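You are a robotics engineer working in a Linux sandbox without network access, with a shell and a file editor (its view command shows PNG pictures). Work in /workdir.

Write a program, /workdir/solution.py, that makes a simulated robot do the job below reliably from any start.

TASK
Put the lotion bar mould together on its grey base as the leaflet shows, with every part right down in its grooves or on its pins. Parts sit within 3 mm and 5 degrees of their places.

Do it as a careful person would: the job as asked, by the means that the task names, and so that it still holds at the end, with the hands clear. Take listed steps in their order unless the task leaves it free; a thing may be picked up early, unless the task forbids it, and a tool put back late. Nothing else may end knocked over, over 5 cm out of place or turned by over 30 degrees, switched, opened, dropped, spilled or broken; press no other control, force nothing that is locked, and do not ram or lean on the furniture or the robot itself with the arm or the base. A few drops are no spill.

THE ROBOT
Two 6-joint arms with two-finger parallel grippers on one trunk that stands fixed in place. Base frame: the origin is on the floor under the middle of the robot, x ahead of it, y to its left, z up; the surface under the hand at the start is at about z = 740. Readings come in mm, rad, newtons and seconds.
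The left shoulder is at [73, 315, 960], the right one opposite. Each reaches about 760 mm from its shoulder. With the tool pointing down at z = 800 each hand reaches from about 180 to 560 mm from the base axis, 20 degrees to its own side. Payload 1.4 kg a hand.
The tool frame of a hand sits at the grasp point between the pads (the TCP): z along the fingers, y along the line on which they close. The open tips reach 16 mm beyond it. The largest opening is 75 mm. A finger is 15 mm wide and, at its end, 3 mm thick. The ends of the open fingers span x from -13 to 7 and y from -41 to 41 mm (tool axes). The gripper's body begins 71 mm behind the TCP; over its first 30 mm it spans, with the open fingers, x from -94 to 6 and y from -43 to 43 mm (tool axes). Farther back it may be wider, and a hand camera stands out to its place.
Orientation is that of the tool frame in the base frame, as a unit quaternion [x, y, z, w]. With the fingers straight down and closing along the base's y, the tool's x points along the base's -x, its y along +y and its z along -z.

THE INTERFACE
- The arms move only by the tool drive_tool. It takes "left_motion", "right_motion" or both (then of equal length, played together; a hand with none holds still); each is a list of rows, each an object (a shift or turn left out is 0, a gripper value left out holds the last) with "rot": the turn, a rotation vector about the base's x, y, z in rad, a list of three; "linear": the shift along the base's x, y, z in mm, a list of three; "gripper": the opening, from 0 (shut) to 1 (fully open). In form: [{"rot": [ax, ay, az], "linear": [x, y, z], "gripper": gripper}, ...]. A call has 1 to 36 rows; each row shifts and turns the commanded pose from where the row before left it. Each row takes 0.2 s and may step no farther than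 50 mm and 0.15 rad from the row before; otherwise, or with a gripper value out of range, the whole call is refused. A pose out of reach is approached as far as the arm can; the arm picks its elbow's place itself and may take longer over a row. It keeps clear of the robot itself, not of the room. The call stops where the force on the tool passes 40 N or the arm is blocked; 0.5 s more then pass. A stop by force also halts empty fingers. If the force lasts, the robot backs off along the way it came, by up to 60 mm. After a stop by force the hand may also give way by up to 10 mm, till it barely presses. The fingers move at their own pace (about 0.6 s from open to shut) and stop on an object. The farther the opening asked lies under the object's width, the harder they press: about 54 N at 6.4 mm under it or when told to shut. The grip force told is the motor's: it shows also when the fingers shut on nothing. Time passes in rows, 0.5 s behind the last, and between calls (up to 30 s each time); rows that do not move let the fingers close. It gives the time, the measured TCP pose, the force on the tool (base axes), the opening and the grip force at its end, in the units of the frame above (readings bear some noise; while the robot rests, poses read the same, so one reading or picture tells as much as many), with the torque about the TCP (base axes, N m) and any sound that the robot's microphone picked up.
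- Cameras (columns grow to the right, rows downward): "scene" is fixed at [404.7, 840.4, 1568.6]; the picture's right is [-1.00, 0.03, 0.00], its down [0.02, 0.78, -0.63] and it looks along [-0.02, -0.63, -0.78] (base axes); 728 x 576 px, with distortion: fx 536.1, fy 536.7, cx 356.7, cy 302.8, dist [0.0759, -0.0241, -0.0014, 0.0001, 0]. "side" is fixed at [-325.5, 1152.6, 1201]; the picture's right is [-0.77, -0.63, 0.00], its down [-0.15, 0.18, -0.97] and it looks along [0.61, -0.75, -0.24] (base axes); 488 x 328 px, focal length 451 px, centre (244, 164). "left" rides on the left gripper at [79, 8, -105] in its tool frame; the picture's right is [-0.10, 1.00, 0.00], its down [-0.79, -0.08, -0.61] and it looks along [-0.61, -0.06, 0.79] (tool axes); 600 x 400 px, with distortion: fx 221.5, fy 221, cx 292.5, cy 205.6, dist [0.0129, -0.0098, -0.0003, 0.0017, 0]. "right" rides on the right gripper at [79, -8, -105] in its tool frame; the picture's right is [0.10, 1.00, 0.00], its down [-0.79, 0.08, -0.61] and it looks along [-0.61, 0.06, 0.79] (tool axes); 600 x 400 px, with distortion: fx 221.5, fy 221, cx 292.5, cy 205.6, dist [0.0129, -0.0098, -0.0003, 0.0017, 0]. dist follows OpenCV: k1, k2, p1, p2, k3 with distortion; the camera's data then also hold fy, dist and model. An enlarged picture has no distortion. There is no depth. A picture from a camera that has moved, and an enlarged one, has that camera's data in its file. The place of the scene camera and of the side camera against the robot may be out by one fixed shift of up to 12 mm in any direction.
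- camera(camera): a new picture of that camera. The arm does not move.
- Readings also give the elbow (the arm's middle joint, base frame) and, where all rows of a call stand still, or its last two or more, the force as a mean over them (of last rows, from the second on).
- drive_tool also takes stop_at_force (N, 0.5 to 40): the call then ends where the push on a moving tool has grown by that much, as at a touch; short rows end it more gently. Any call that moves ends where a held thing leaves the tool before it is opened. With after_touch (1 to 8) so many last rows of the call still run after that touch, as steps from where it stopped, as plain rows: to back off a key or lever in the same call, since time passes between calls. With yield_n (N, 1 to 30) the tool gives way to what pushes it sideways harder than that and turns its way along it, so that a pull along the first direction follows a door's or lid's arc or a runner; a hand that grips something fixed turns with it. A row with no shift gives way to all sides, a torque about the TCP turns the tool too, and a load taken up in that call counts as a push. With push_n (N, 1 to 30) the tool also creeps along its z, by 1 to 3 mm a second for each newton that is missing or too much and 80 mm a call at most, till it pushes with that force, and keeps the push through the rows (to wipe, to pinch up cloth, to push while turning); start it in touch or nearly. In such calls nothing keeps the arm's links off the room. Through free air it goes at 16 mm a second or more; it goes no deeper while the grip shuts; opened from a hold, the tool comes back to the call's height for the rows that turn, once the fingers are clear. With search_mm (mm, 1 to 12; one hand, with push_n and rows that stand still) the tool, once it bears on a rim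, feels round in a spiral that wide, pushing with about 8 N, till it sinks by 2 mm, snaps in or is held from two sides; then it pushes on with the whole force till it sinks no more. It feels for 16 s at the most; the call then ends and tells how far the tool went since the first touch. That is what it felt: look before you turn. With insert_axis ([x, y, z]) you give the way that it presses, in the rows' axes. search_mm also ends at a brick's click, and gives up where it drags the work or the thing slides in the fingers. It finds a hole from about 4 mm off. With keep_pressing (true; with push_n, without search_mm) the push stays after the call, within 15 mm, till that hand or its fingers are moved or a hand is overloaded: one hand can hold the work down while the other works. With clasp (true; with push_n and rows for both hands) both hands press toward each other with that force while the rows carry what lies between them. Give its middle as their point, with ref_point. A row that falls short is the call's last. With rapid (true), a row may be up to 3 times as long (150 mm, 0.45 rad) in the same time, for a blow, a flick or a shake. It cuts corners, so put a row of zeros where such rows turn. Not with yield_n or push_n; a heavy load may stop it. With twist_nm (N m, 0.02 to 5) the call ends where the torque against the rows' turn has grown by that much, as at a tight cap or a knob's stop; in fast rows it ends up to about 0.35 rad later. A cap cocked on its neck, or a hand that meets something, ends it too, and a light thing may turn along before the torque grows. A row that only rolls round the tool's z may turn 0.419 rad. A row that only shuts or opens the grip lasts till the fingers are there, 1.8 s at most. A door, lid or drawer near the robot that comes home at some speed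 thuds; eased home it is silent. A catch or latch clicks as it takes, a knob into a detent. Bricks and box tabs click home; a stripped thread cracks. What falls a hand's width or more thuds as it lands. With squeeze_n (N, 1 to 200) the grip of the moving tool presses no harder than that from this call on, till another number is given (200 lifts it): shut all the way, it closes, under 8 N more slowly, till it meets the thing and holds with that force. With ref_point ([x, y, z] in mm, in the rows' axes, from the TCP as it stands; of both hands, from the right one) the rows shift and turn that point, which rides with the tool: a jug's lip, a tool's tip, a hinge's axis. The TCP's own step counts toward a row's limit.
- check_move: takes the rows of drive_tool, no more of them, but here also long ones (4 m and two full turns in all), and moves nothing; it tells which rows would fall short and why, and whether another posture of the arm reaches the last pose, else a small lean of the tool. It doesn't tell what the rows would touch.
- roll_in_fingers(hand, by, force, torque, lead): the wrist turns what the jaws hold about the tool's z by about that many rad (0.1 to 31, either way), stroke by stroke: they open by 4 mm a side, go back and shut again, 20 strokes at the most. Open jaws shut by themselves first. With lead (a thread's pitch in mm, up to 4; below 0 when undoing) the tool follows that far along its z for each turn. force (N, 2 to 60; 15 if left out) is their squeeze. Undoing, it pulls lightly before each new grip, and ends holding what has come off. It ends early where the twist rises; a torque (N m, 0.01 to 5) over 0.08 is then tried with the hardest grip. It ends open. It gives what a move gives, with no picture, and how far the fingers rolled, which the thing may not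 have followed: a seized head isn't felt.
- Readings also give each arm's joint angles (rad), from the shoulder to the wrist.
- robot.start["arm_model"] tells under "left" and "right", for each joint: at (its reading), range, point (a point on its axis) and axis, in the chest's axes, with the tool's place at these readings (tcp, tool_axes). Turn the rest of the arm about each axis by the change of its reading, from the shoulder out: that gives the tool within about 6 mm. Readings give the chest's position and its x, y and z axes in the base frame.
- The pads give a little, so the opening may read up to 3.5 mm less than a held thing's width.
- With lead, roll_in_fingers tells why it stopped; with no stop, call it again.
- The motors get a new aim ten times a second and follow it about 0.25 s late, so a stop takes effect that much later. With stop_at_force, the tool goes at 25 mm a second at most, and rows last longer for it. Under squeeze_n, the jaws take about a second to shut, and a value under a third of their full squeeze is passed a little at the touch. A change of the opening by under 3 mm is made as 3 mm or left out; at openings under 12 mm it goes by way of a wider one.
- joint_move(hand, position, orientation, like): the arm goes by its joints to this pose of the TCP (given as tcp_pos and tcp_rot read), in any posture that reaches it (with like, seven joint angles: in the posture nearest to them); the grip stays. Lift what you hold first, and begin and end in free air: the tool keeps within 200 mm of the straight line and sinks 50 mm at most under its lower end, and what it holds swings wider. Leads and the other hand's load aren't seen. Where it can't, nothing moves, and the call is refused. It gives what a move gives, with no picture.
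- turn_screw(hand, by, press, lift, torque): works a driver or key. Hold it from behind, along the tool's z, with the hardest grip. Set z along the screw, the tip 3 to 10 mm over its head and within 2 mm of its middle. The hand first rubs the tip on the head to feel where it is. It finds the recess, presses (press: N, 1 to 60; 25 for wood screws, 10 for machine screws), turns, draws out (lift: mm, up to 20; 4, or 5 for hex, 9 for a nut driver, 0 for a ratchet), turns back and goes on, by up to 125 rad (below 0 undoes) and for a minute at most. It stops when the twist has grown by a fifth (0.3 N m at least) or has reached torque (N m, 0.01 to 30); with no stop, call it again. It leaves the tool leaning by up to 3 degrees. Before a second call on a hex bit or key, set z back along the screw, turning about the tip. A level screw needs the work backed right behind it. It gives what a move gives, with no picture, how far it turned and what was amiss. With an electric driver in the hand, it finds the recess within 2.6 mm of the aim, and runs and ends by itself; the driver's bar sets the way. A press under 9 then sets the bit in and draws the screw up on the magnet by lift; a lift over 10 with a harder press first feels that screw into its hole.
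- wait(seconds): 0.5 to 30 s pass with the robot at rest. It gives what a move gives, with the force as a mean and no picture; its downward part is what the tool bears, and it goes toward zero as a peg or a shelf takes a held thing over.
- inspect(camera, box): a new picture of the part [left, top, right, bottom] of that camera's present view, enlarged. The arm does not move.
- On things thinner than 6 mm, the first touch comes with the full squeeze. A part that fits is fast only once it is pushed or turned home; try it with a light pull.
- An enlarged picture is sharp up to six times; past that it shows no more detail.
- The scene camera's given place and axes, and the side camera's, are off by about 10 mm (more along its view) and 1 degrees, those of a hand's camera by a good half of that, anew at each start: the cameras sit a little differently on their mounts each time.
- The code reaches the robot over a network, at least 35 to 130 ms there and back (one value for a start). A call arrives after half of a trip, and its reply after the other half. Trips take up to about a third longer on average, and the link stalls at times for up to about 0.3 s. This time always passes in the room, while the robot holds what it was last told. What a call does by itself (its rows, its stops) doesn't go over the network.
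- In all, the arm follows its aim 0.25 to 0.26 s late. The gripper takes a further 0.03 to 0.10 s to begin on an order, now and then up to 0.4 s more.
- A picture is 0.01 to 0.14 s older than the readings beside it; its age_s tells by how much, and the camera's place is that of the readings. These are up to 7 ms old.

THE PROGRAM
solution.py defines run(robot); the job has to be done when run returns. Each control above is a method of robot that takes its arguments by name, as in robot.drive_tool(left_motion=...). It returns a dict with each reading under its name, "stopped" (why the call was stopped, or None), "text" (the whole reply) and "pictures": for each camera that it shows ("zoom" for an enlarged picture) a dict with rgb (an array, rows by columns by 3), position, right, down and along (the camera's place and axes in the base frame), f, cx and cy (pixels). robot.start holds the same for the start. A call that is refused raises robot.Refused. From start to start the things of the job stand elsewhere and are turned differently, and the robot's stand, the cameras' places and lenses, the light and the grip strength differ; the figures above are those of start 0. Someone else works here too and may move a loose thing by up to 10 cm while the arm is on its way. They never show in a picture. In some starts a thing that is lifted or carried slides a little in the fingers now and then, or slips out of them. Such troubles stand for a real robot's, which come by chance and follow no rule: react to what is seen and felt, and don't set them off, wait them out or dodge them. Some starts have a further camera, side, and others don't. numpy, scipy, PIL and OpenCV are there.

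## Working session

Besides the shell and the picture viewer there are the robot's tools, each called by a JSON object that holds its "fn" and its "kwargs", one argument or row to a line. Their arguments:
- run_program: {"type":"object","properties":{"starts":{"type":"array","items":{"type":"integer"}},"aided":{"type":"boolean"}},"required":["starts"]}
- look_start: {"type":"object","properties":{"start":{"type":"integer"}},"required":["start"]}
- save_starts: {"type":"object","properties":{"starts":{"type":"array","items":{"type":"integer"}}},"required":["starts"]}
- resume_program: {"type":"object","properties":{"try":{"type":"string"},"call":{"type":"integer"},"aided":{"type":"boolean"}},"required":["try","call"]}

Start 0 reads:
t: 0.0
left_tcp_pos: [206.1, 516.8, 969.2]
left_tcp_rot: [-0.001, 1.0, 0.008, -0.002]
left_ft_force: [0.9, 0.6, 0.2]
left_wrist_torque: [0.05, 0.03, 0.03]
left_width: 74.9
left_grip_force: 0.2
left_joint angles: [-0.845, 0.054, 0.0, 1.813, 1.265, 1.583, -0.843]
left_elbow: [83.0, 325.9, 1223.9]
right_tcp_pos: [300.9, -399.3, 966.9]
right_tcp_rot: [0.002, 1.0, -0.009, -0.002]
right_ft_force: [0.3, 0.3, 0.3]
right_wrist_torque: [-0.02, 0.01, -0.02]
right_width: 74.9
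right_grip_force: 0.0
right_joint angles: [-0.326, 0.112, 0.0, 1.759, 1.269, 1.588, -0.323]
right_elbow: [106.9, -316.0, 1222.0]
chest position: [-0.0, 0.1, 959.9]
chest axes: [[1.0, 0.0, 0.0], [0.0, 1.0, 0.0], [0.0, 0.0, 1.0]]
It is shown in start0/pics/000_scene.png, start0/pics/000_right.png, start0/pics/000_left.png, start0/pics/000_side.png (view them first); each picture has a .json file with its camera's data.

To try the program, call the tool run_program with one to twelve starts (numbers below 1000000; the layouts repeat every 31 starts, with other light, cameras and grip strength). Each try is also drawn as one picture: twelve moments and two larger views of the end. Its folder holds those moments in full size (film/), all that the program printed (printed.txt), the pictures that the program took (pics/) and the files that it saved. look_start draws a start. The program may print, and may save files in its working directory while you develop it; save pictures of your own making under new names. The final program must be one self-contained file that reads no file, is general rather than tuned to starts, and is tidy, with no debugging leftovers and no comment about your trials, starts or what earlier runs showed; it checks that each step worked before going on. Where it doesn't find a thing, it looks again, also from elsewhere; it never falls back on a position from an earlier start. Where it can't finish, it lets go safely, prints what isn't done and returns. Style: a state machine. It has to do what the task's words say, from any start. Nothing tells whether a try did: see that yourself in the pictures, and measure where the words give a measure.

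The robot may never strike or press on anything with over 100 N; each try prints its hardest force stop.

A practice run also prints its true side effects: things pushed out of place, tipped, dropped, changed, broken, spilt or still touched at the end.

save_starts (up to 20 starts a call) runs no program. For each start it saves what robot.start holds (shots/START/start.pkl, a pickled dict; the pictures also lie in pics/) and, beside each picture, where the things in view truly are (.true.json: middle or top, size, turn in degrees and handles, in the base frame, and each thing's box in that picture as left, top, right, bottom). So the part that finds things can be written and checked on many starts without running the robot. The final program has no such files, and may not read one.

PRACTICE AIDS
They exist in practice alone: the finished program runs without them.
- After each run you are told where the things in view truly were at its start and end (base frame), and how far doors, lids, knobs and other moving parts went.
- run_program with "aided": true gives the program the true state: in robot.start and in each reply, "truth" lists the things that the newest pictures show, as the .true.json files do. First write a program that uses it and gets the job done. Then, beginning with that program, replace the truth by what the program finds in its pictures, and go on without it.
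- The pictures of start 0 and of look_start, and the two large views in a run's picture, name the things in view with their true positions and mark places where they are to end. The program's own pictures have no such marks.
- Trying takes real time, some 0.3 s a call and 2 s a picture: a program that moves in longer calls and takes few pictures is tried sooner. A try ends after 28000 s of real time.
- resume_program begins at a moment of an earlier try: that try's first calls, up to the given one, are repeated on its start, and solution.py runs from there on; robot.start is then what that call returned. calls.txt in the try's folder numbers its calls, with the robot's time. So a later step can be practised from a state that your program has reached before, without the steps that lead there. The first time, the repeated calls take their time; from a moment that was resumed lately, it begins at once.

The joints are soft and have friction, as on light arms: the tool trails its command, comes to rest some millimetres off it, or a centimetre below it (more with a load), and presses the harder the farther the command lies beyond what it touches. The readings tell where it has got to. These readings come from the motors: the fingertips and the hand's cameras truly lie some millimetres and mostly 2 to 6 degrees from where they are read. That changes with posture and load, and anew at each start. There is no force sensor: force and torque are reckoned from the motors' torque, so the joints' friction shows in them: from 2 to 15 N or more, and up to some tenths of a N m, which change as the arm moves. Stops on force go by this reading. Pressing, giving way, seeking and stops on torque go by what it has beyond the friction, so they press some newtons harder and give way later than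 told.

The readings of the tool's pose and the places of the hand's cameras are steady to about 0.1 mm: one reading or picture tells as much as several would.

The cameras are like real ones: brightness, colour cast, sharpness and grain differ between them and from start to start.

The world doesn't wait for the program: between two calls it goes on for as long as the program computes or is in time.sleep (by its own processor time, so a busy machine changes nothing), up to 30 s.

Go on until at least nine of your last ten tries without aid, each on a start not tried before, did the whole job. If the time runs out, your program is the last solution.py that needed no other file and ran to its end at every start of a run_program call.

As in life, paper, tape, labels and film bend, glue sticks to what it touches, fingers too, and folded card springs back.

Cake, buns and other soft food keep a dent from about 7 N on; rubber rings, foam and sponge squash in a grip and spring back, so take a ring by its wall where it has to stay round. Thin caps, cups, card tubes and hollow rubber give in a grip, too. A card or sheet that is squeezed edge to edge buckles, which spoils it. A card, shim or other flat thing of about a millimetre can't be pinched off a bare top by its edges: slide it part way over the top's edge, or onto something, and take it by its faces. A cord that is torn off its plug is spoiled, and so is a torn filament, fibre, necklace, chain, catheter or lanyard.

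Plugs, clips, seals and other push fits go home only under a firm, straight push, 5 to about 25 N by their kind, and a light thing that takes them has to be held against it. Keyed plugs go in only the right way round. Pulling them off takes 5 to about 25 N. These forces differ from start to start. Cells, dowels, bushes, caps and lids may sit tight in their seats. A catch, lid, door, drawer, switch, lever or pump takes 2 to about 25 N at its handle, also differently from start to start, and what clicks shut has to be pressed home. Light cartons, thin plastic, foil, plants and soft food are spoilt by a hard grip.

```bash
cd /workdir; ls -laR . | head -50; cat start0/pics/*.json; nproc; free -g; python3 -c "import cv2, numpy, scipy; print(cv2.__version__, numpy.__version__, scipy.__version__)"
```

```text
.:
total 16
drwxr-xr-x  4 agent agent 4096 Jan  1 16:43 .
drwxr-xr-x 22 root  root  4096 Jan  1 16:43 ..
drwxr-xr-x  2 agent agent 4096 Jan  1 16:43 pics
drwxr-xr-x  3 agent agent 4096 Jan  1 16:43 start0

./pics:
total 8
drwxr-xr-x 2 agent agent 4096 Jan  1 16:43 .
drwxr-xr-x 4 agent agent 4096 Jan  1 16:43 ..

./start0:
total 12
drwxr-xr-x 3 agent agent 4096 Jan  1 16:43 .
drwxr-xr-x 4 agent agent 4096 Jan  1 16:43 ..
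drwxr-xr-x 2 agent agent 4096 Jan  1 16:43 pics

./start0/pics:
total 1508
drwxr-xr-x 2 agent agent   4096 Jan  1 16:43 .
drwxr-xr-x 3 agent agent   4096 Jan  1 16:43 ..
-rw-r--r-- 1 agent agent    273 Jan  1  1970 000_left.json
-rw-r--r-- 1 agent agent 336175 Jan  1  1970 000_left.png
-rw-r--r-- 1 agent agent    275 Jan  1  1970 000_right.json
-rw-r--r-- 1 agent agent 306007 Jan  1  1970 000_right.png
-rw-r--r-- 1 agent agent    275 Jan  1  1970 000_scene.json
-rw-r--r-- 1 agent agent 624018 Jan  1  1970 000_scene.png
-rw-r--r-- 1 agent agent    199 Jan  1  1970 000_side.json
-rw-r--r-- 1 agent agent 244982 Jan  1  1970 000_side.png
{"position": [128.1, 522.6, 1074.5], "right": [0.0966, 0.9952, 0.0139], "down": [0.7886, -0.085, 0.6091], "along": [0.6073, -0.0478, -0.793], "f": 221.5, "cx": 292.5, "cy": 205.6, "fy": 221.0, "dist": [0.0129, -0.0098, -0.0003, 0.0017, 0], "model": "radial", "age_s": 0.03}{"position": [222.1, -404.9, 1071.8], "right": [-0.0933, 0.9954, -0.017], "down": [0.7893, 0.0844, 0.6083], "along": [0.607, 0.0434, -0.7935], "f": 221.5, "cx": 292.5, "cy": 205.6, "fy": 221.0, "dist": [0.0129, -0.0098, -0.0003, 0.0017, 0], "model": "radial", "age_s": 0.022}{"position": [404.7, 840.4, 1568.6], "right": [-0.9995, 0.0307, 0.0], "down": [0.0239, 0.7777, -0.6282], "along": [-0.0193, -0.6279, -0.7781], "f": 536.1, "cx": 356.7, "cy": 302.8, "fy": 536.7, "dist": [0.0759, -0.0241, -0.0014, 0.0001, 0], "model": "radial", "age_s": 0.067}{"position": [-325.5, 1152.6, 1201.0], "right": [-0.7746, -0.6325, 0.0], "down": [-0.1495, 0.1831, -0.9717], "along": [0.6146, -0.7526, -0.2363], "f": 450.6, "cx": 244.0, "cy": 164.0, "age_s": 0.077}2
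               total        used        free      shared  buff/cache   available
Mem:               3           0           3           0           0           3
Swap:              0           0           0
4.12.0 2.3.5 1.16.1
```

View /workdir/start0/pics/000_scene.png

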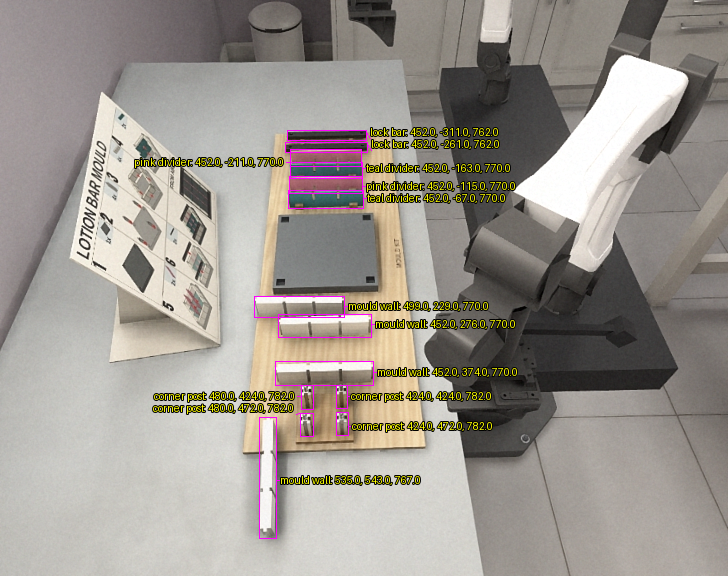

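View /workdir/start0/pics/000_right.png

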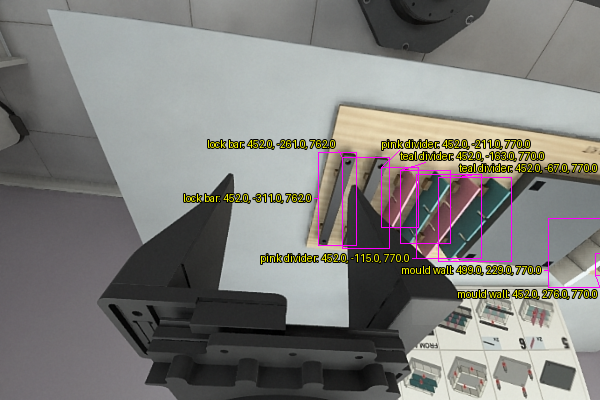

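View /workdir/start0/pics/000_left.png

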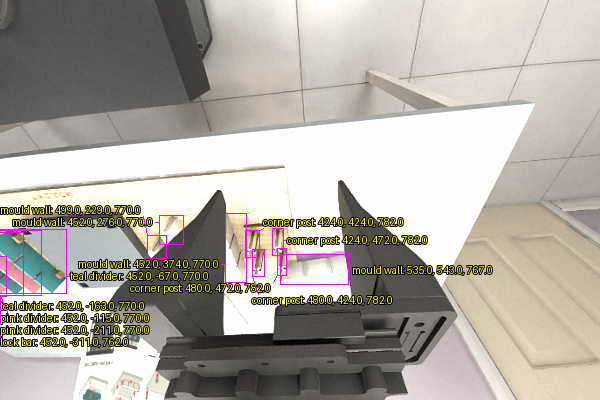

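View /workdir/start0/pics/000_side.png

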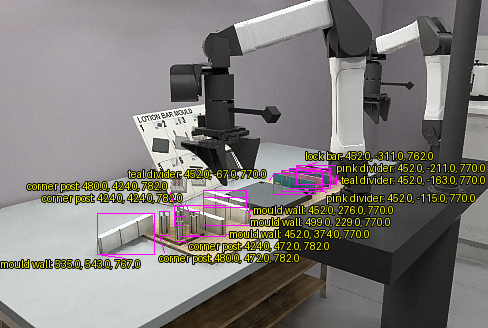

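{"fn": "save_starts", "kwargs": {
  "starts": [0,1,2,3,4,5,6,7,8,9,10,11,12,13,14,15]
}}

```text
shots/0: start.pkl, pics/000_scene.true.json, pics/000_right.true.json, pics/000_left.true.json, pics/000_side.true.json
shots/1: start.pkl, pics/000_scene.true.json, pics/000_right.true.json, pics/000_left.true.json, pics/000_side.true.json
shots/2: start.pkl, pics/000_scene.true.json, pics/000_right.true.json, pics/000_left.true.json, pics/000_side.true.json
shots/3: start.pkl, pics/000_scene.true.json, pics/000_right.true.json, pics/000_left.true.json, pics/000_side.true.json
shots/4: start.pkl, pics/000_scene.true.json, pics/000_right.true.json, pics/000_left.true.json, pics/000_side.true.json
shots/5: start.pkl, pics/000_scene.true.json, pics/000_right.true.json, pics/000_left.true.json, pics/000_side.true.json
shots/6: start.pkl, pics/000_scene.true.json, pics/000_right.true.json, pics/000_left.true.json, pics/000_side.true.json
shots/7: start.pkl, pics/000_scene.true.json, pics/000_right.true.json, pics/000_left.true.json, pics/000_side.true.json
shots/8: start.pkl, pics/000_scene.true.json, pics/000_right.true.json, pics/000_left.true.json, pics/000_side.true.json
shots/9: start.pkl, pics/000_scene.true.json, pics/000_right.true.json, pics/000_left.true.json, pics/000_side.true.json
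shots/10: start.pkl, pics/000_scene.true.json, pics/000_right.true.json, pics/000_left.true.json, pics/000_side.true.json
shots/11: start.pkl, pics/000_scene.true.json, pics/000_right.true.json, pics/000_left.true.json, pics/000_side.true.json
shots/12: start.pkl, pics/000_scene.true.json, pics/000_right.true.json, pics/000_left.true.json, pics/000_side.true.json
shots/13: start.pkl, pics/000_scene.true.json, pics/000_right.true.json, pics/000_left.true.json, pics/000_side.true.json
shots/14: start.pkl, pics/000_scene.true.json, pics/000_right.true.json, pics/000_left.true.json, pics/000_side.true.json
shots/15: start.pkl, pics/000_scene.true.json, pics/000_right.true.json, pics/000_left.true.json, pics/000_side.true.json
```

{"fn": "look_start", "kwargs": {
  "start": 1
}}

```text
t: 0.0
left_tcp_pos: [250.4, 481.9, 969.5]
left_tcp_rot: [-0.003, 1.0, 0.007, -0.002]
left_ft_force: [0.9, 0.0, -0.6]
left_wrist_torque: [-0.02, 0.02, 0.01]
left_width: 75.0
left_grip_force: 0.1
left_joint angles: [-0.653, 0.089, 0.0, 1.775, 1.272, 1.583, -0.649]
left_elbow: [95.0, 326.0, 1223.0]
right_tcp_pos: [309.2, -125.6, 970.6]
right_tcp_rot: [0.0, 1.0, 0.005, 0.001]
right_ft_force: [0.4, -0.5, 0.6]
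right_wrist_torque: [0.02, -0.02, 0.02]
right_width: 75.0
right_grip_force: 0.2
right_joint angles: [0.532, 0.258, 0.0, 1.571, 1.306, 1.562, 0.534]
right_elbow: [135.2, -255.8, 1215.0]
chest position: [-0.0, 0.0, 960.0]
chest axes: [[1.0, 0.0, 0.0], [0.0, 1.0, 0.0], [0.0, 0.0, 1.0]]
pictures: runs/002_start1/pics/000_scene.png, runs/002_start1/pics/000_right.png, runs/002_start1/pics/000_left.png, runs/002_start1/pics/000_side.png
```

```bash
cd /workdir; ls; ls shots/0 shots/0/pics; cat shots/0/pics/000_scene.true.json; echo; python3 -c "
import pickle
d=pickle.load(open('shots/0/start.pkl','rb'))
for k,v in d.items():
    if k=='pictures':
        for c,p in v.items(): print(c,{a:(b if a!='rgb' else b.shape) for a,b in p.items()})
    else: print(k,v)
"
```

```text
pics
runs
shots
start0
shots/0:
pics
start.pkl

shots/0/pics:
000_left.json
000_left.png
000_left.true.json
000_right.json
000_right.png
000_right.true.json
000_scene.json
000_scene.png
000_scene.true.json
000_side.json
000_side.png
000_side.true.json
{"time_s": 0.0, "things": [{"name": "corner post", "centre": [424.0, 472.0, 782.0], "size": [16.0, 16.0, 67.0], "yaw": -90.0, "tilt": 0, "foot_top_z": [749.0, 816.0], "box": [336, 412, 348, 435]}, {"name": "corner post", "centre": [424.0, 424.0, 782.0], "size": [16.0, 16.0, 67.0], "yaw": -90.0, "tilt": 0, "foot_top_z": [749.0, 816.0], "box": [336, 385, 347, 408]}, {"name": "corner post", "centre": [480.0, 472.0, 782.0], "size": [16.0, 16.0, 67.0], "yaw": -90.0, "tilt": 0, "foot_top_z": [749.0, 816.0], "box": [300, 413, 313, 436]}, {"name": "corner post", "centre": [480.0, 424.0, 782.0], "size": [16.0, 16.0, 67.0], "yaw": -90.0, "tilt": 0, "foot_top_z": [749.0, 816.0], "box": [301, 385, 313, 409]}, {"name": "mould wall", "centre": [452.0, 374.0, 770.0], "size":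 [165.0, 16.0, 42.0], "yaw": 0.0, "tilt": 0, "foot_top_z": [749.0, 791.0], "box": [275, 361, 373, 385]}, {"name": "mould wall", "centre": [535.0, 543.0, 767.0], "size": [165.0, 16.0, 42.0], "yaw": -88.0, "tilt": 4, "foot_top_z": [740.0, 794.0], "box": [259, 417, 276, 538]}, {"name": "mould wall", "centre": [452.0, 276.0, 770.0], "size": [165.0, 16.0, 42.0], "yaw": 0.0, "tilt": 0, "foot_top_z": [749.0, 791.0], "box": [278, 314, 371, 337]}, {"name": "mould wall", "centre": [499.0, 229.0, 770.0], "size": [165.0, 16.0, 42.0], "yaw": -2.0, "tilt": 0, "foot_top_z": [749.0, 791.0], "box": [254, 296, 344, 317]}, {"name": "teal divider", "centre": [452.0, -67.0, 770.0], "size": [164.0, 4.0, 42.0], "yaw": 0.0, "tilt": 0, "foot_top_z": [749.0, 791.0], "box": [288, 190, 363, 208]}, {"name": "teal divider", "centre": [452.0, -163.0, 770.0], "size": [164.0, 4.0, 42.0], "yaw": 0.0, "tilt": 0, "foot_top_z": [749.0, 791.0], "box": [290, 162, 362, 178]}, {"name": "pink divider", "centre": [452.0, -115.0, 770.0], "size": [164.0, 4.0, 42.0], "yaw": 0.0, "tilt": 0, "foot_top_z": [749.0, 791.0], "box": [289, 176, 362, 193]}, {"name": "pink divider", "centre": [452.0, -211.0, 770.0], "size": [164.0, 4.0, 42.0], "yaw": 0.0, "tilt": 0, "foot_top_z": [749.0, 791.0], "box": [290, 149, 361, 166]}, {"name": "lock bar", "centre": [452.0, -261.0, 762.0], "size": [196.0, 18.0, 10.0], "yaw": 0.0, "tilt": 0, "foot_top_z": [757.0, 767.0], "box": [285, 142, 367, 152]}, {"name": "lock bar", "centre": [452.0, -311.0, 762.0], "size": [196.0, 18.0, 10.0], "yaw": 0.0, "tilt": 0, "foot_top_z": [757.0, 767.0], "box": [287, 130, 366, 140]}]}
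stopped None
text t: 0.0
left_tcp_pos: [206.1, 516.8, 969.2]
left_tcp_rot: [-0.001, 1.0, 0.008, -0.002]
left_ft_force: [0.9, 0.6, 0.2]
left_wrist_torque: [0.05, 0.03, 0.03]
left_width: 74.9
left_grip_force: 0.2
left_joint angles: [-0.845, 0.054, 0.0, 1.813, 1.265, 1.583, -0.843]
left_elbow: [83.0, 325.9, 1223.9]
right_tcp_pos: [300.9, -399.3, 966.9]
right_tcp_rot: [0.002, 1.0, -0.009, -0.002]
right_ft_force: [0.3, 0.3, 0.3]
right_wrist_torque: [-0.02, 0.01, -0.02]
right_width: 74.9
right_grip_force: 0.0
right_joint angles: [-0.326, 0.112, 0.0, 1.759, 1.269, 1.588, -0.323]
right_elbow: [106.9, -316.0, 1222.0]
chest position: [-0.0, 0.1, 959.9]
chest axes: [[1.0, 0.0, 0.0], [0.0, 1.0, 0.0], [0.0, 0.0, 1.0]]
t 0.0
left_tcp_pos [206.1, 516.8, 969.2]
left_tcp_rot [-0.001, 1.0, 0.008, -0.002]
left_ft_force [0.9, 0.6, 0.2]
left_wrist_torque [0.05, 0.03, 0.03]
left_width 74.9
left_grip_force 0.2
left_joint angles [-0.845, 0.054, 0.0, 1.813, 1.265, 1.583, -0.843]
left_elbow [83.0, 325.9, 1223.9]
right_tcp_pos [300.9, -399.3, 966.9]
right_tcp_rot [0.002, 1.0, -0.009, -0.002]
right_ft_force [0.3, 0.3, 0.3]
right_wrist_torque [-0.02, 0.01, -0.02]
right_width 74.9
right_grip_force 0.0
right_joint angles [-0.326, 0.112, 0.0, 1.759, 1.269, 1.588, -0.323]
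right_elbow [106.9, -316.0, 1222.0]
chest position [-0.0, 0.1, 959.9]
chest axes [[1.0, 0.0, 0.0], [0.0, 1.0, 0.0], [0.0, 0.0, 1.0]]
scene {'position': array([ 404.7,  840.4, 1568.6]), 'right': array([-0.9995,  0.0307,  0.    ]), 'down': array([ 0.0239,  0.7777, -0.6282]), 'along': array([-0.0193, -0.6279, -0.7781]), 'f': 536.1, 'cx': 356.7, 'cy': 302.8, 'fy': 536.7, 'dist': array([ 0.0759, -0.0241, -0.0014,  0.0001,  0.    ]), 'model': 'radial', 'age_s': 0.067, 'rgb': (576, 728, 3)}
right {'position': array([ 222.1, -404.9, 1071.8]), 'right': array([-0.0933,  0.9954, -0.017 ]), 'down': array([0.7893, 0.0844, 0.6083]), 'along': array([ 0.607 ,  0.0434, -0.7935]), 'f': 221.5, 'cx': 292.5, 'cy': 205.6, 'fy': 221.0, 'dist': array([ 0.0129, -0.0098, -0.0003,  0.0017,  0.    ]), 'model': 'radial', 'age_s': 0.022, 'rgb': (400, 600, 3)}
left {'position': array([ 128.1,  522.6, 1074.5]), 'right': array([0.0966, 0.9952, 0.0139]), 'down': array([ 0.7886, -0.085 ,  0.6091]), 'along': array([ 0.6073, -0.0478, -0.793 ]), 'f': 221.5, 'cx': 292.5, 'cy': 205.6, 'fy': 221.0, 'dist': array([ 0.0129, -0.0098, -0.0003,  0.0017,  0.    ]), 'model': 'radial', 'age_s': 0.03, 'rgb': (400, 600, 3)}
side {'position': array([-325.5, 1152.6, 1201. ]), 'right': array([-0.7746, -0.6325,  0.    ]), 'down': array([-0.1495,  0.1831, -0.9717]), 'along': array([ 0.6146, -0.7526, -0.2363]), 'f': 450.6, 'cx': 244.0, 'cy': 164.0, 'age_s': 0.077, 'rgb': (328, 488, 3)}
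arm_model {'left': {'at': [-0.84404, 0.0548, 0.0, 1.81305, 1.26449, 1.58319, -0.84212], 'range': [[-2.58309, 3.01942], [-1.53589, 2.05949], [0.0, 0.0], [0.03491, 3.05433], [-1.53589, 1.53589], [0.03491, 3.10669], [-2.05949, 2.05949]], 'point': [[60.0, 300.0, -40.9], [73.3, 314.9, 0.0], [73.3, 314.9, 0.0], [82.9, 325.7, 263.6], [250.3, 513.9, 249.2], [276.9, 544.0, 175.6], [250.6, 515.0, 139.9]], 'axis': [[0.0, 0.0, -1.0], [-0.7473, 0.6645, 0.0], [0.0, 0.0, 0.0], [-0.7473, 0.6645, 0.0], [-0.7473, 0.6645, 0.0], [0.6645, 0.7473, 0.0091], [0.0032, -0.015, 0.9999]], 'slides': [False, False, False, False, False, False, False], 'tcp': [206.2, 516.9, 9.1], 'tool_axes': [[-1.0, -0.0019, 0.0031], [-0.0019, 0.9999, 0.015], [-0.0032, 0.015, -0.9999]]}, 'right': {'at': [-0.3262, 0.11153, 0.0, 1.76016, 1.26816, 1.5879, -0.32254], 'range': [[-2.58309, 3.01942], [-1.53589, 2.05949], [0.0, 0.0], [0.03491, 3.05433], [-1.53589, 1.53589], [0.03491, 3.10669], [-2.05949, 2.05949]], 'point': [[60.0, -300.0, -40.9], [79.0, -306.4, 0.0], [79.0, -306.4, 0.0], [106.8, -315.8, 262.4], [345.3, -396.5, 247.0], [382.8, -409.2, 173.1], [345.3, -397.1, 137.8]], 'axis': [[0.0, 0.0, 1.0], [0.3204, 0.9473, 0.0], [0.0, 0.0, 0.0], [0.3204, 0.9473, 0.0], [0.3204, 0.9473, 0.0], [-0.9473, 0.3204, -0.0017], [-0.0039, -0.0168, -0.9999]], 'slides': [False, False, False, False, False, False, False], 'tcp': [300.8, -399.2, 6.9], 'tool_axes': [[-1.0, 0.0037, 0.0038], [0.0036, 0.9999, -0.0168], [-0.0039, -0.0168, -0.9999]]}}
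```

View /workdir/runs/002_start1/pics/000_scene.png

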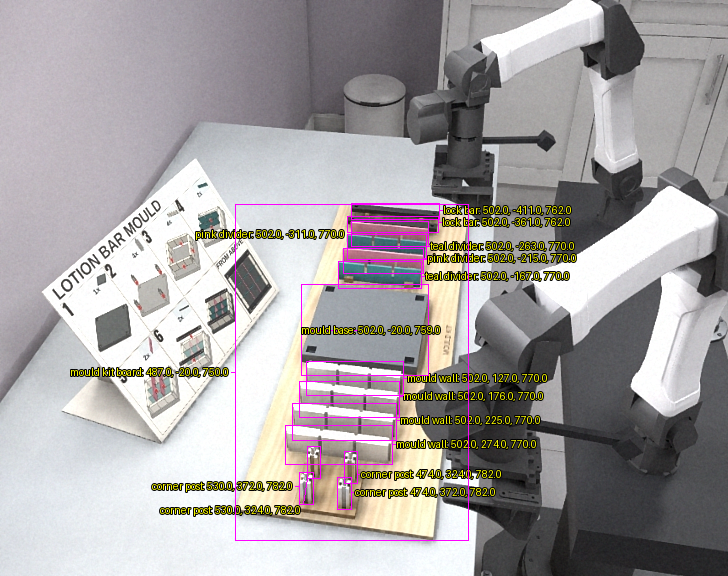

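```bash
cd /workdir; python3 -c "
import json,pickle,glob
for s in range(16):
    seen={}
    for c in ['scene','left','right','side']:
        try: t=json.load(open(f'shots/{s}/pics/000_{c}.true.json'))
        except: continue
        for th in t['things']:
            seen[(th['name'],tuple(th.get('centre',th.get('top',[]))))]=th
    d=pickle.load(open(f'shots/{s}/start.pkl','rb'))
    print('==',s,d['left_tcp_pos'],d['right_tcp_pos'],list(d['pictures']),d['pictures']['scene']['position'],d['pictures']['scene']['f'],d['chest position'])
    for k,th in seen.items(): print('   ',k,th['size'],th.get('yaw'),th.get('tilt'),th.get('foot_top_z'))
" | head -150
python3 -c "
from PIL import Image
W=Image.new('RGB',(728*2,576*2))
for g in range(4):
  for i in range(4):
    im=Image.open(f'/workdir/shots/{g*4+i}/pics/000_scene.png'); W.paste(im,((i%2)*728,(i//2)*576))
  W.save(f'/workdir/pics/m{g}.png')
"
```

```text
== 0 [206.1, 516.8, 969.2] [300.9, -399.3, 966.9] ['scene', 'right', 'left', 'side'] [ 404.7  840.4 1568.6] 536.1 [-0.0, 0.1, 959.9]
    ('corner post', (424.0, 472.0, 782.0)) [16.0, 16.0, 67.0] -90.0 0 [749.0, 816.0]
    ('corner post', (424.0, 424.0, 782.0)) [16.0, 16.0, 67.0] -90.0 0 [749.0, 816.0]
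    ('corner post', (480.0, 472.0, 782.0)) [16.0, 16.0, 67.0] -90.0 0 [749.0, 816.0]
    ('corner post', (480.0, 424.0, 782.0)) [16.0, 16.0, 67.0] -90.0 0 [749.0, 816.0]
    ('mould wall', (452.0, 374.0, 770.0)) [165.0, 16.0, 42.0] 0.0 0 [749.0, 791.0]
    ('mould wall', (535.0, 543.0, 767.0)) [165.0, 16.0, 42.0] -88.0 4 [740.0, 794.0]
    ('mould wall', (452.0, 276.0, 770.0)) [165.0, 16.0, 42.0] 0.0 0 [749.0, 791.0]
    ('mould wall', (499.0, 229.0, 770.0)) [165.0, 16.0, 42.0] -2.0 0 [749.0, 791.0]
    ('teal divider', (452.0, -67.0, 770.0)) [164.0, 4.0, 42.0] 0.0 0 [749.0, 791.0]
    ('teal divider', (452.0, -163.0, 770.0)) [164.0, 4.0, 42.0] 0.0 0 [749.0, 791.0]
    ('pink divider', (452.0, -115.0, 770.0)) [164.0, 4.0, 42.0] 0.0 0 [749.0, 791.0]
    ('pink divider', (452.0, -211.0, 770.0)) [164.0, 4.0, 42.0] 0.0 0 [749.0, 791.0]
    ('lock bar', (452.0, -261.0, 762.0)) [196.0, 18.0, 10.0] 0.0 0 [757.0, 767.0]
    ('lock bar', (452.0, -311.0, 762.0)) [196.0, 18.0, 10.0] 0.0 0 [757.0, 767.0]
== 1 [250.4, 481.9, 969.5] [309.2, -125.6, 970.6] ['scene', 'right', 'left', 'side'] [ 340.5 1059.2 1710.7] 791.2 [-0.0, 0.0, 960.0]
    ('corner post', (474.0, 372.0, 782.0)) [16.0, 16.0, 67.0] -90.0 0 [749.0, 816.0]
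    ('corner post', (474.0, 324.0, 782.0)) [16.0, 16.0, 67.0] -90.0 0 [749.0, 816.0]
    ('corner post', (530.0, 372.0, 782.0)) [16.0, 16.0, 67.0] -90.0 0 [749.0, 816.0]
    ('corner post', (530.0, 324.0, 782.0)) [16.0, 16.0, 67.0] -90.0 0 [749.0, 816.0]
    ('mould wall', (502.0, 274.0, 770.0)) [165.0, 16.0, 42.0] 0.0 0 [749.0, 791.0]
    ('mould wall', (502.0, 225.0, 770.0)) [165.0, 16.0, 42.0] 0.0 0 [749.0, 791.0]
    ('mould wall', (502.0, 176.0, 770.0)) [165.0, 16.0, 42.0] 0.0 0 [749.0, 791.0]
    ('mould wall', (502.0, 127.0, 770.0)) [165.0, 16.0, 42.0] 0.0 0 [749.0, 791.0]
    ('teal divider', (502.0, -167.0, 770.0)) [164.0, 4.0, 42.0] 0.0 0 [749.0, 791.0]
    ('teal divider', (502.0, -263.0, 770.0)) [164.0, 4.0, 42.0] 0.0 0 [749.0, 791.0]
    ('pink divider', (502.0, -215.0, 770.0)) [164.0, 4.0, 42.0] 0.0 0 [749.0, 791.0]
    ('pink divider', (502.0, -311.0, 770.0)) [164.0, 4.0, 42.0] 0.0 0 [749.0, 791.0]
    ('lock bar', (502.0, -361.0, 762.0)) [196.0, 18.0, 10.0] 0.0 0 [757.0, 767.0]
    ('lock bar', (502.0, -411.0, 762.0)) [196.0, 18.0, 10.0] 0.0 0 [757.0, 767.0]
    ('mould base', (502.0, -20.0, 759.0)) [204.0, 204.0, 20.0] -90.0 0 [749.0, 769.0]
    ('mould kit board', (487.0, -20.0, 750.0)) [840.0, 290.0, 21.0] -90.0 0 [740.0, 761.0]
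== 2 [251.0, 479.4, 996.6] [273.2, -450.4, 968.0] ['scene', 'right', 'left', 'side'] [ 377.   644.9 1657.8] 568.8 [-0.0, 0.0, 960.0]
    ('corner post', (524.0, 372.0, 782.0)) [16.0, 16.0, 67.0] -90.0 0 [749.0, 816.0]
    ('corner post', (524.0, 324.0, 782.0)) [16.0, 16.0, 67.0] -90.0 0 [749.0, 816.0]
    ('corner post', (580.0, 372.0, 782.0)) [16.0, 16.0, 67.0] -90.0 0 [749.0, 816.0]
    ('corner post', (580.0, 324.0, 782.0)) [16.0, 16.0, 67.0] -90.0 0 [749.0, 816.0]
    ('mould wall', (552.0, 274.0, 770.0)) [165.0, 16.0, 42.0] 0.0 0 [749.0, 791.0]
    ('mould wall', (533.0, 458.0, 761.0)) [165.0, 16.0, 42.0] -174.0 0 [740.0, 782.0]
    ('mould wall', (552.0, 176.0, 770.0)) [165.0, 16.0, 42.0] 0.0 0 [749.0, 791.0]
    ('mould wall', (532.0, 131.0, 770.0)) [165.0, 16.0, 42.0] -11.0 0 [749.0, 791.0]
    ('teal divider', (552.0, -167.0, 770.0)) [164.0, 4.0, 42.0] 0.0 0 [749.0, 791.0]
    ('teal divider', (552.0, -263.0, 770.0)) [164.0, 4.0, 42.0] 0.0 0 [749.0, 791.0]
    ('pink divider', (552.0, -215.0, 770.0)) [164.0, 4.0, 42.0] 0.0 0 [749.0, 791.0]
    ('pink divider', (552.0, -311.0, 770.0)) [164.0, 4.0, 42.0] 0.0 0 [749.0, 791.0]
    ('lock bar', (552.0, -361.0, 762.0)) [196.0, 18.0, 10.0] 0.0 0 [757.0, 767.0]
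    ('lock bar', (552.0, -411.0, 762.0)) [196.0, 18.0, 10.0] 0.0 0 [757.0, 767.0]
== 3 [216.3, 510.1, 968.7] [294.2, -410.0, 966.9] ['scene', 'right', 'left', 'side'] [ 242.2  927.2 1411.6] 593.6 [0.1, -0.1, 960.0]
    ('corner post', (524.0, 472.0, 782.0)) [16.0, 16.0, 67.0] -90.0 0 [749.0, 816.0]
    ('corner post', (524.0, 424.0, 782.0)) [16.0, 16.0, 67.0] -90.0 0 [749.0, 816.0]
    ('corner post', (580.0, 472.0, 782.0)) [16.0, 16.0, 67.0] -90.0 0 [749.0, 816.0]
    ('corner post', (580.0, 424.0, 782.0)) [16.0, 16.0, 67.0] -90.0 0 [749.0, 816.0]
    ('mould wall', (552.0, 374.0, 770.0)) [165.0, 16.0, 42.0] 0.0 0 [749.0, 791.0]
    ('mould wall', (487.0, 571.0, 761.0)) [165.0, 16.0, 42.0] 144.0 0 [740.0, 782.0]
    ('mould wall', (552.0, 276.0, 770.0)) [165.0, 16.0, 42.0] 0.0 0 [749.0, 791.0]
    ('mould wall', (491.0, 213.0, 770.0)) [165.0, 16.0, 42.0] 177.0 0 [749.0, 791.0]
    ('teal divider', (552.0, -67.0, 770.0)) [164.0, 4.0, 42.0] 0.0 0 [749.0, 791.0]
    ('teal divider', (552.0, -163.0, 770.0)) [164.0, 4.0, 42.0] 0.0 0 [749.0, 791.0]
    ('pink divider', (552.0, -115.0, 770.0)) [164.0, 4.0, 42.0] 0.0 0 [749.0, 791.0]
    ('pink divider', (552.0, -211.0, 770.0)) [164.0, 4.0, 42.0] 0.0 0 [749.0, 791.0]
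    ('lock bar', (552.0, -261.0, 762.0)) [196.0, 18.0, 10.0] 0.0 0 [757.0, 767.0]
    ('lock bar', (552.0, -311.0, 762.0)) [196.0, 18.0, 10.0] 0.0 0 [757.0, 767.0]
== 4 [208.2, 511.7, 970.9] [296.6, -404.7, 966.5] ['scene', 'right', 'left', 'side'] [ 562.1  783.  1514.8] 647.7 [-0.0, 0.1, 960.0]
    ('corner post', (474.0, 472.0, 782.0)) [16.0, 16.0, 67.0] -90.0 0 [749.0, 816.0]
    ('corner post', (474.0, 424.0, 782.0)) [16.0, 16.0, 67.0] -90.0 0 [749.0, 816.0]
    ('corner post', (530.0, 472.0, 782.0)) [16.0, 16.0, 67.0] -90.0 0 [749.0, 816.0]
    ('corner post', (530.0, 424.0, 782.0)) [16.0, 16.0, 67.0] -90.0 0 [749.0, 816.0]
    ('mould wall', (502.0, 374.0, 770.0)) [165.0, 16.0, 42.0] 0.0 0 [749.0, 791.0]
    ('mould wall', (502.0, 325.0, 770.0)) [165.0, 16.0, 42.0] 0.0 0 [749.0, 791.0]
    ('mould wall', (502.0, 276.0, 770.0)) [165.0, 16.0, 42.0] 0.0 0 [749.0, 791.0]
    ('mould wall', (502.0, 227.0, 770.0)) [165.0, 16.0, 42.0] 0.0 0 [749.0, 791.0]
    ('teal divider', (502.0, -67.0, 770.0)) [164.0, 4.0, 42.0] 0.0 0 [749.0, 791.0]
    ('teal divider', (502.0, -163.0, 770.0)) [164.0, 4.0, 42.0] 0.0 0 [749.0, 791.0]
    ('pink divider', (502.0, -115.0, 770.0)) [164.0, 4.0, 42.0] 0.0 0 [749.0, 791.0]
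    ('pink divider', (502.0, -211.0, 770.0)) [164.0, 4.0, 42.0] 0.0 0 [749.0, 791.0]
    ('lock bar', (502.0, -261.0, 762.0)) [196.0, 18.0, 10.0] 0.0 0 [757.0, 767.0]
    ('lock bar', (502.0, -311.0, 762.0)) [196.0, 18.0, 10.0] 0.0 0 [757.0, 767.0]
== 5 [265.3, 461.5, 990.3] [257.4, -467.2, 1021.9] ['scene', 'right', 'left', 'side'] [ 306.1  523.5 1705. ] 701.8 [-0.2, -0.0, 960.0]
    ('corner post', (524.0, 322.0, 782.0)) [16.0, 16.0, 67.0] -90.0 0 [749.0, 816.0]
    ('corner post', (524.0, 274.0, 782.0)) [16.0, 16.0, 67.0] -90.0 0 [749.0, 816.0]
    ('corner post', (580.0, 322.0, 782.0)) [16.0, 16.0, 67.0] -90.0 0 [749.0, 816.0]
    ('corner post', (580.0, 274.0, 782.0)) [16.0, 16.0, 67.0] -90.0 0 [749.0, 816.0]
    ('mould wall', (552.0, 224.0, 770.0)) [165.0, 16.0, 42.0] 0.0 0 [749.0, 791.0]
    ('mould wall', (604.0, 180.0, 770.0)) [165.0, 16.0, 42.0] 172.0 0 [749.0, 791.0]
    ('mould wall', (552.0, 126.0, 770.0)) [165.0, 16.0, 42.0] 0.0 0 [749.0, 791.0]
    ('mould wall', (437.0, 77.0, 770.0)) [165.0, 16.0, 42.0] -178.0 0 [749.0, 791.0]
    ('teal divider', (552.0, -217.0, 770.0)) [164.0, 4.0, 42.0] 0.0 0 [749.0, 791.0]
    ('teal divider', (552.0, -313.0, 770.0)) [164.0, 4.0, 42.0] 0.0 0 [749.0, 791.0]
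    ('pink divider', (552.0, -265.0, 770.0)) [164.0, 4.0, 42.0] 0.0 0 [749.0, 791.0]
    ('pink divider', (552.0, -361.0, 770.0)) [164.0, 4.0, 42.0] 0.0 0 [749.0, 791.0]
    ('lock bar', (552.0, -411.0, 762.0)) [196.0, 18.0, 10.0] 0.0 0 [757.0, 767.0]
    ('lock bar', (552.0, -461.0, 762.0)) [196.0, 18.0, 10.0] 0.0 0 [757.0, 767.0]
== 6 [233.0, 499.8, 1005.6] [285.1, -426.5, 967.8] ['scene', 'right', 'left', 'side'] [ 372.9 -618.8 1587.5] 539.9 [-0.1, 0.1, 959.9]
    ('corner post', (474.0, 422.0, 782.0)) [16.0, 16.0, 67.0] -90.0 0 [749.0, 816.0]
    ('corner post', (474.0, 374.0, 782.0)) [16.0, 16.0, 67.0] -90.0 0 [749.0, 816.0]
    ('corner post', (530.0, 422.0, 782.0)) [16.0, 16.0, 67.0] -90.0 0 [749.0, 816.0]
    ('corner post', (530.0, 374.0, 782.0)) [16.0, 16.0, 67.0] -90.0 0 [749.0, 816.0]
    ('mould wall', (502.0, 324.0, 770.0)) [165.0, 16.0, 42.0] 0.0 0 [749.0, 791.0]
    ('mould wall', (540.0, 523.0, 761.0)) [165.0, 16.0, 42.0] 174.0 0 [740.0, 782.0]
    ('mould wall', (502.0, 226.0, 770.0)) [165.0, 16.0, 42.0] 0.0 0 [749.0, 791.0]
    ('mould wall', (534.0, 172.0, 770.0)) [165.0, 16.0, 42.0] 167.0 0 [749.0, 791.0]
    ('teal divider', (502.0, -117.0, 770.0)) [164.0, 4.0, 42.0] 0.0 0 [749.0, 791.0]
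    ('teal divider', (502.0, -213.0, 770.0)) [164.0, 4.0, 42.0] 0.0 0 [749.0, 791.0]
    ('pink divider', (502.0, -165.0, 770.0)) [164.0, 4.0, 42.0] 0.0 0 [749.0, 791.0]
    ('pink divider', (502.0, -261.0, 770.0)) [164.0, 4.0, 42.0] 0.0 0 [749.0, 791.0]
    ('lock bar', (502.0, -311.0, 762.0)) [196.0, 18.0, 10.0] 0.0 0 [757.0, 767.0]
    ('lock bar', (502.0, -361.0, 762.0)) [196.0, 18.0, 10.0] 0.0 0 [757.0, 767.0]
== 7 [338.9, 293.3, 1004.9] [309.2, -374.2, 967.1] ['scene', 'right', 'left', 'side'] [ 125.5  714.4 1555.6] 638.8 [0.1, 0.0, 960.0]
    ('corner post', (424.0, 522.0, 782.0)) [16.0, 16.0, 67.0] -90.0 0 [749.0, 816.0]
    ('corner post', (424.0, 474.0, 782.0)) [16.0, 16.0, 67.0] -90.0 0 [749.0, 816.0]
    ('corner post', (480.0, 522.0, 782.0)) [16.0, 16.0, 67.0] -90.0 0 [749.0, 816.0]
    ('corner post', (480.0, 474.0, 782.0)) [16.0, 16.0, 67.0] -90.0 0 [749.0, 816.0]
    ('mould wall', (452.0, 424.0, 770.0)) [165.0, 16.0, 42.0] 0.0 0 [749.0, 791.0]
    ('mould wall', (452.0, 375.0, 770.0)) [165.0, 16.0, 42.0] 0.0 0 [749.0, 791.0]
    ('mould wall', (452.0, 326.0, 770.0)) [165.0, 16.0, 42.0] 0.0 0 [749.0, 791.0]
    ('mould wall', (452.0, 277.0, 770.0)) [165.0, 16.0, 42.0] 0.0 0 [749.0, 791.0]
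    ('teal divider', (452.0, -17.0, 770.0)) [164.0, 4.0, 42.0] 0.0 0 [749.0, 791.0]
    ('teal divider', (452.0, -113.0, 770.0)) [164.0, 4.0, 42.0] 0.0 0 [749.0, 791.0]
    ('pink divider', (452.0, -65.0, 770.0)) [164.0, 4.0, 42.0] 0.0 0 [749.0, 791.0]
    ('pink divider', (452.0, -161.0, 770.0)) [164.0, 4.0, 42.0] 0.0 0 [749.0, 791.0]
    ('lock bar', (452.0, -211.0, 762.0)) [196.0, 18.0, 10.0] 0.0 0 [757.0, 767.0]
    ('lock bar', (452.0, -261.0, 762.0)) [196.0, 18.0, 10.0] 0.0 0 [757.0, 767.0]
    ('mould base', (452.0, 130.0, 759.0)) [204.0, 204.0, 20.0] -90.0 0 [749.0, 769.0]
    ('mould kit board', (437.0, 130.0, 750.0)) [840.0, 290.0, 21.0] -90.0 0 [740.0, 761.0]
== 8 [250.6, 476.3, 969.1] [272.7, -449.6, 1010.1] ['scene', 'right', 'left', 'side'] [ 271.6  608.5 1642. ] 692.2 [0.0, 0.0, 960.0]
    ('corner post', (524.0, 372.0, 782.0)) [16.0, 16.0, 67.0] -90.0 0 [749.0, 816.0]
    ('corner post', (524.0, 324.0, 782.0)) [16.0, 16.0, 67.0] -90.0 0 [749.0, 816.0]
    ('corner post', (580.0, 372.0, 782.0)) [16.0, 16.0, 67.0] -90.0 0 [749.0, 816.0]
    ('corner post', (580.0, 324.0, 782.0)) [16.0, 16.0, 67.0] -90.0 0 [749.0, 816.0]
    ('mould wall', (552.0, 274.0, 770.0)) [165.0, 16.0, 42.0] 0.0 0 [749.0, 791.0]
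    ('mould wall', (676.0, 382.0, 770.0)) [165.0, 16.0, 42.0] 35.0 0 [749.0, 791.0]
    ('mould wall', (552.0, 176.0, 770.0)) [165.0, 16.0, 42.0] 0.0 0 [749.0, 791.0]
    ('mould wall', (552.0, 127.0, 770.0)) [165.0, 16.0, 42.0] 0.0 0 [749.0, 791.0]
    ('teal divider', (552.0, -167.0, 770.0)) [164.0, 4.0, 42.0] 0.0 0 [749.0, 791.0]
    ('teal divider', (552.0, -263.0, 770.0)) [164.0, 4.0, 42.0] 0.0 0 [749.0, 791.0]
    ('pink divider', (552.0, -215.0, 770.0)) [164.0, 4.0, 42.0] 0.0 0 [749.0, 791.0]
    ('pink divider', (552.0, -311.0, 770.0)) [164.0, 4.0, 42.0] 0.0 0 [749.0, 791.0]
    ('lock bar', (552.0, -361.0, 762.0)) [196.0, 18.0, 10.0] 0.0 0 [757.0, 767.0]
    ('lock bar', (552.0, -411.0, 762.0)) [196.0, 18.0, 10.0] 0.0 0 [757.0, 767.0]
== 9 [250.7, 477.5, 997.5] [273.1, -450.9, 1008.8] ['scene', 'right', 'left', 'side'] [ 350.1 -713.6 1532.4] 560.0 [-0.1, -0.1, 960.1]
    ('corner post', (524.0, 372.0, 782.0)) [16.0, 16.0, 67.0] -90.0 0 [749.0, 816.0]
    ('corner post', (524.0, 324.0, 782.0)) [16.0, 16.0, 67.0] -90.0 0 [749.0, 816.0]
    ('corner post', (580.0, 372.0, 782.0)) [16.0, 16.0, 67.0] -90.0 0 [749.0, 816.0]
    ('corner post', (580.0, 324.0, 782.0)) [16.0, 16.0, 67.0] -90.0 0 [749.0, 816.0]
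    ('mould wall', (552.0, 274.0, 770.0)) [165.0, 16.0, 42.0] 0.0 0 [749.0, 791.0]
    ('mould wall', (540.0, 478.0, 761.0)) [165.0, 16.0, 42.0] 2.0 0 [740.0, 782.0]
    ('mould wall', (552.0, 176.0, 770.0)) [165.0, 16.0, 42.0] 0.0 0 [749.0, 791.0]
    ('mould wall', (552.0, 127.0, 770.0)) [165.0, 16.0, 42.0] 0.0 0 [749.0, 791.0]
    ('teal divider', (552.0, -167.0, 770.0)) [164.0, 4.0, 42.0] 0.0 0 [749.0, 791.0]
    ('teal divider', (552.0, -263.0, 770.0)) [164.0, 4.0, 42.0] 0.0 0 [749.0, 791.0]Exception ignored on flushing sys.stdout:
BrokenPipeError: [Errno 32] Broken pipe
```

View /workdir/pics/m0.png

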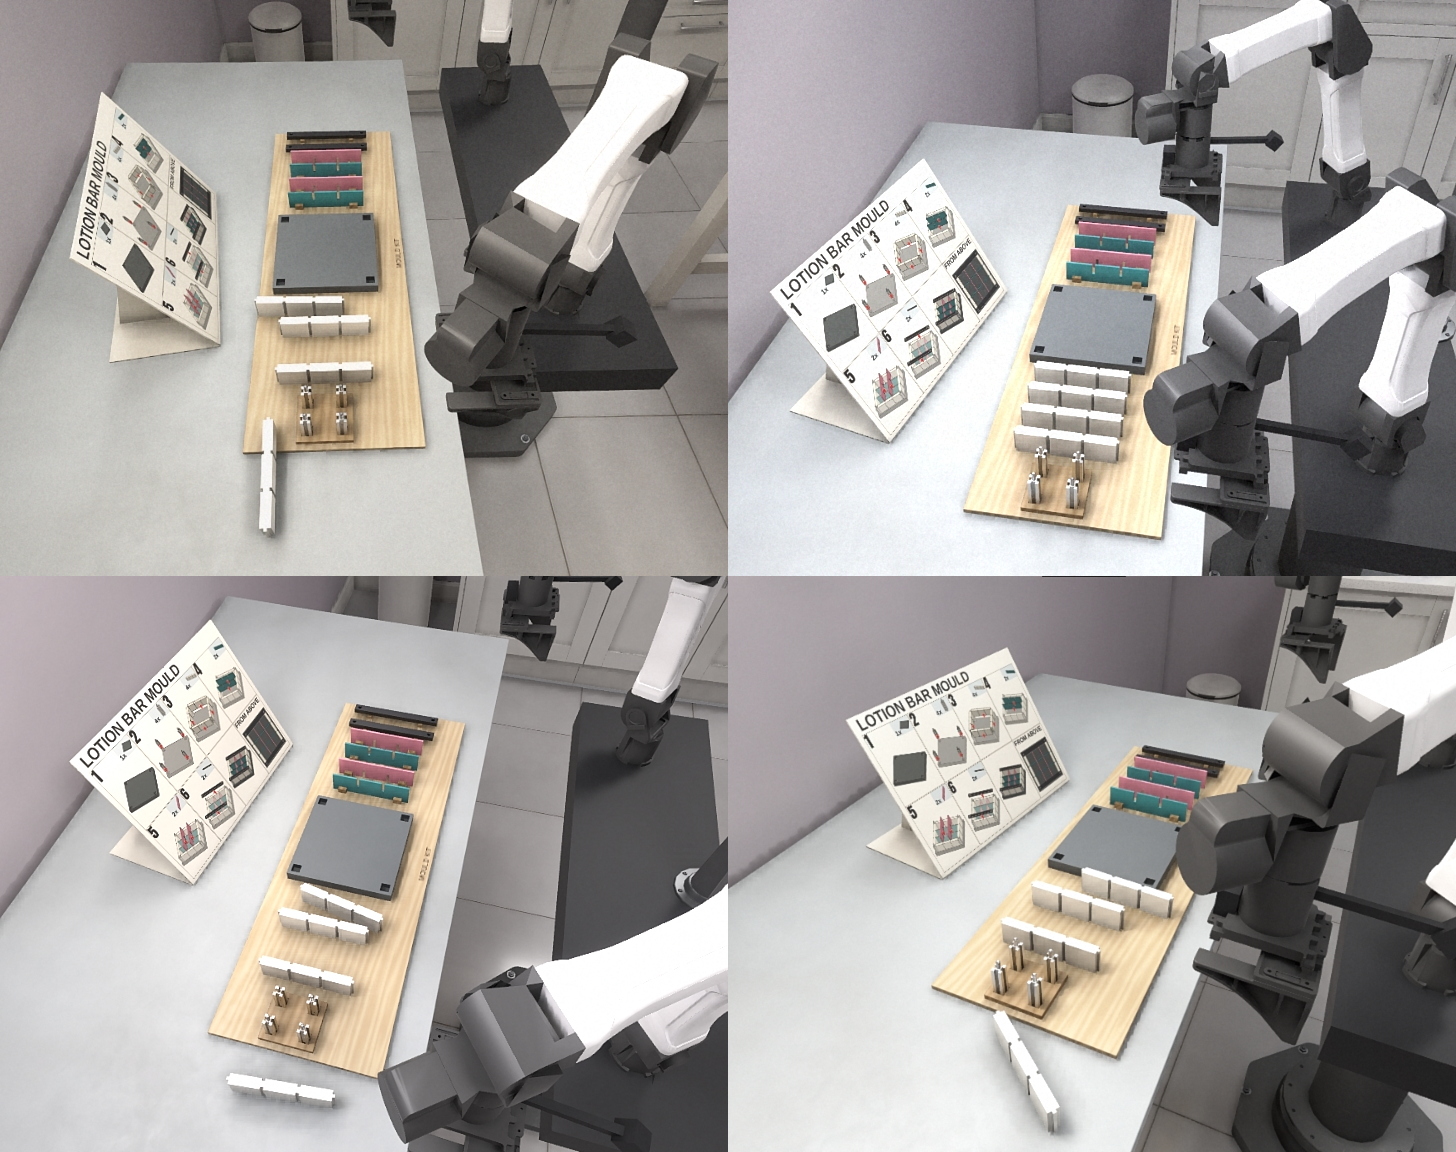

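{"fn": "save_starts", "kwargs": {
  "starts": [16,17,18,19,20,21,22,23,24,25,26,27,28,29,30]
}}

```text
shots/16: start.pkl, pics/000_scene.true.json, pics/000_right.true.json, pics/000_left.true.json, pics/000_side.true.json
shots/17: start.pkl, pics/000_scene.true.json, pics/000_right.true.json, pics/000_left.true.json, pics/000_side.true.json
shots/18: start.pkl, pics/000_scene.true.json, pics/000_right.true.json, pics/000_left.true.json, pics/000_side.true.json
shots/19: start.pkl, pics/000_scene.true.json, pics/000_right.true.json, pics/000_left.true.json, pics/000_side.true.json
shots/20: start.pkl, pics/000_scene.true.json, pics/000_right.true.json, pics/000_left.true.json, pics/000_side.true.json
shots/21: start.pkl, pics/000_scene.true.json, pics/000_right.true.json, pics/000_left.true.json, pics/000_side.true.json
shots/22: start.pkl, pics/000_scene.true.json, pics/000_right.true.json, pics/000_left.true.json, pics/000_side.true.json
shots/23: start.pkl, pics/000_scene.true.json, pics/000_right.true.json, pics/000_left.true.json, pics/000_side.true.json
shots/24: start.pkl, pics/000_scene.true.json, pics/000_right.true.json, pics/000_left.true.json, pics/000_side.true.json
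shots/25: start.pkl, pics/000_scene.true.json, pics/000_right.true.json, pics/000_left.true.json, pics/000_side.true.json
shots/26: start.pkl, pics/000_scene.true.json, pics/000_right.true.json, pics/000_left.true.json, pics/000_side.true.json
shots/27: start.pkl, pics/000_scene.true.json, pics/000_right.true.json, pics/000_left.true.json, pics/000_side.true.json
shots/28: start.pkl, pics/000_scene.true.json, pics/000_right.true.json, pics/000_left.true.json, pics/000_side.true.json
shots/29: start.pkl, pics/000_scene.true.json, pics/000_right.true.json, pics/000_left.true.json, pics/000_side.true.json
shots/30: start.pkl, pics/000_scene.true.json, pics/000_right.true.json, pics/000_left.true.json, pics/000_side.true.json
```

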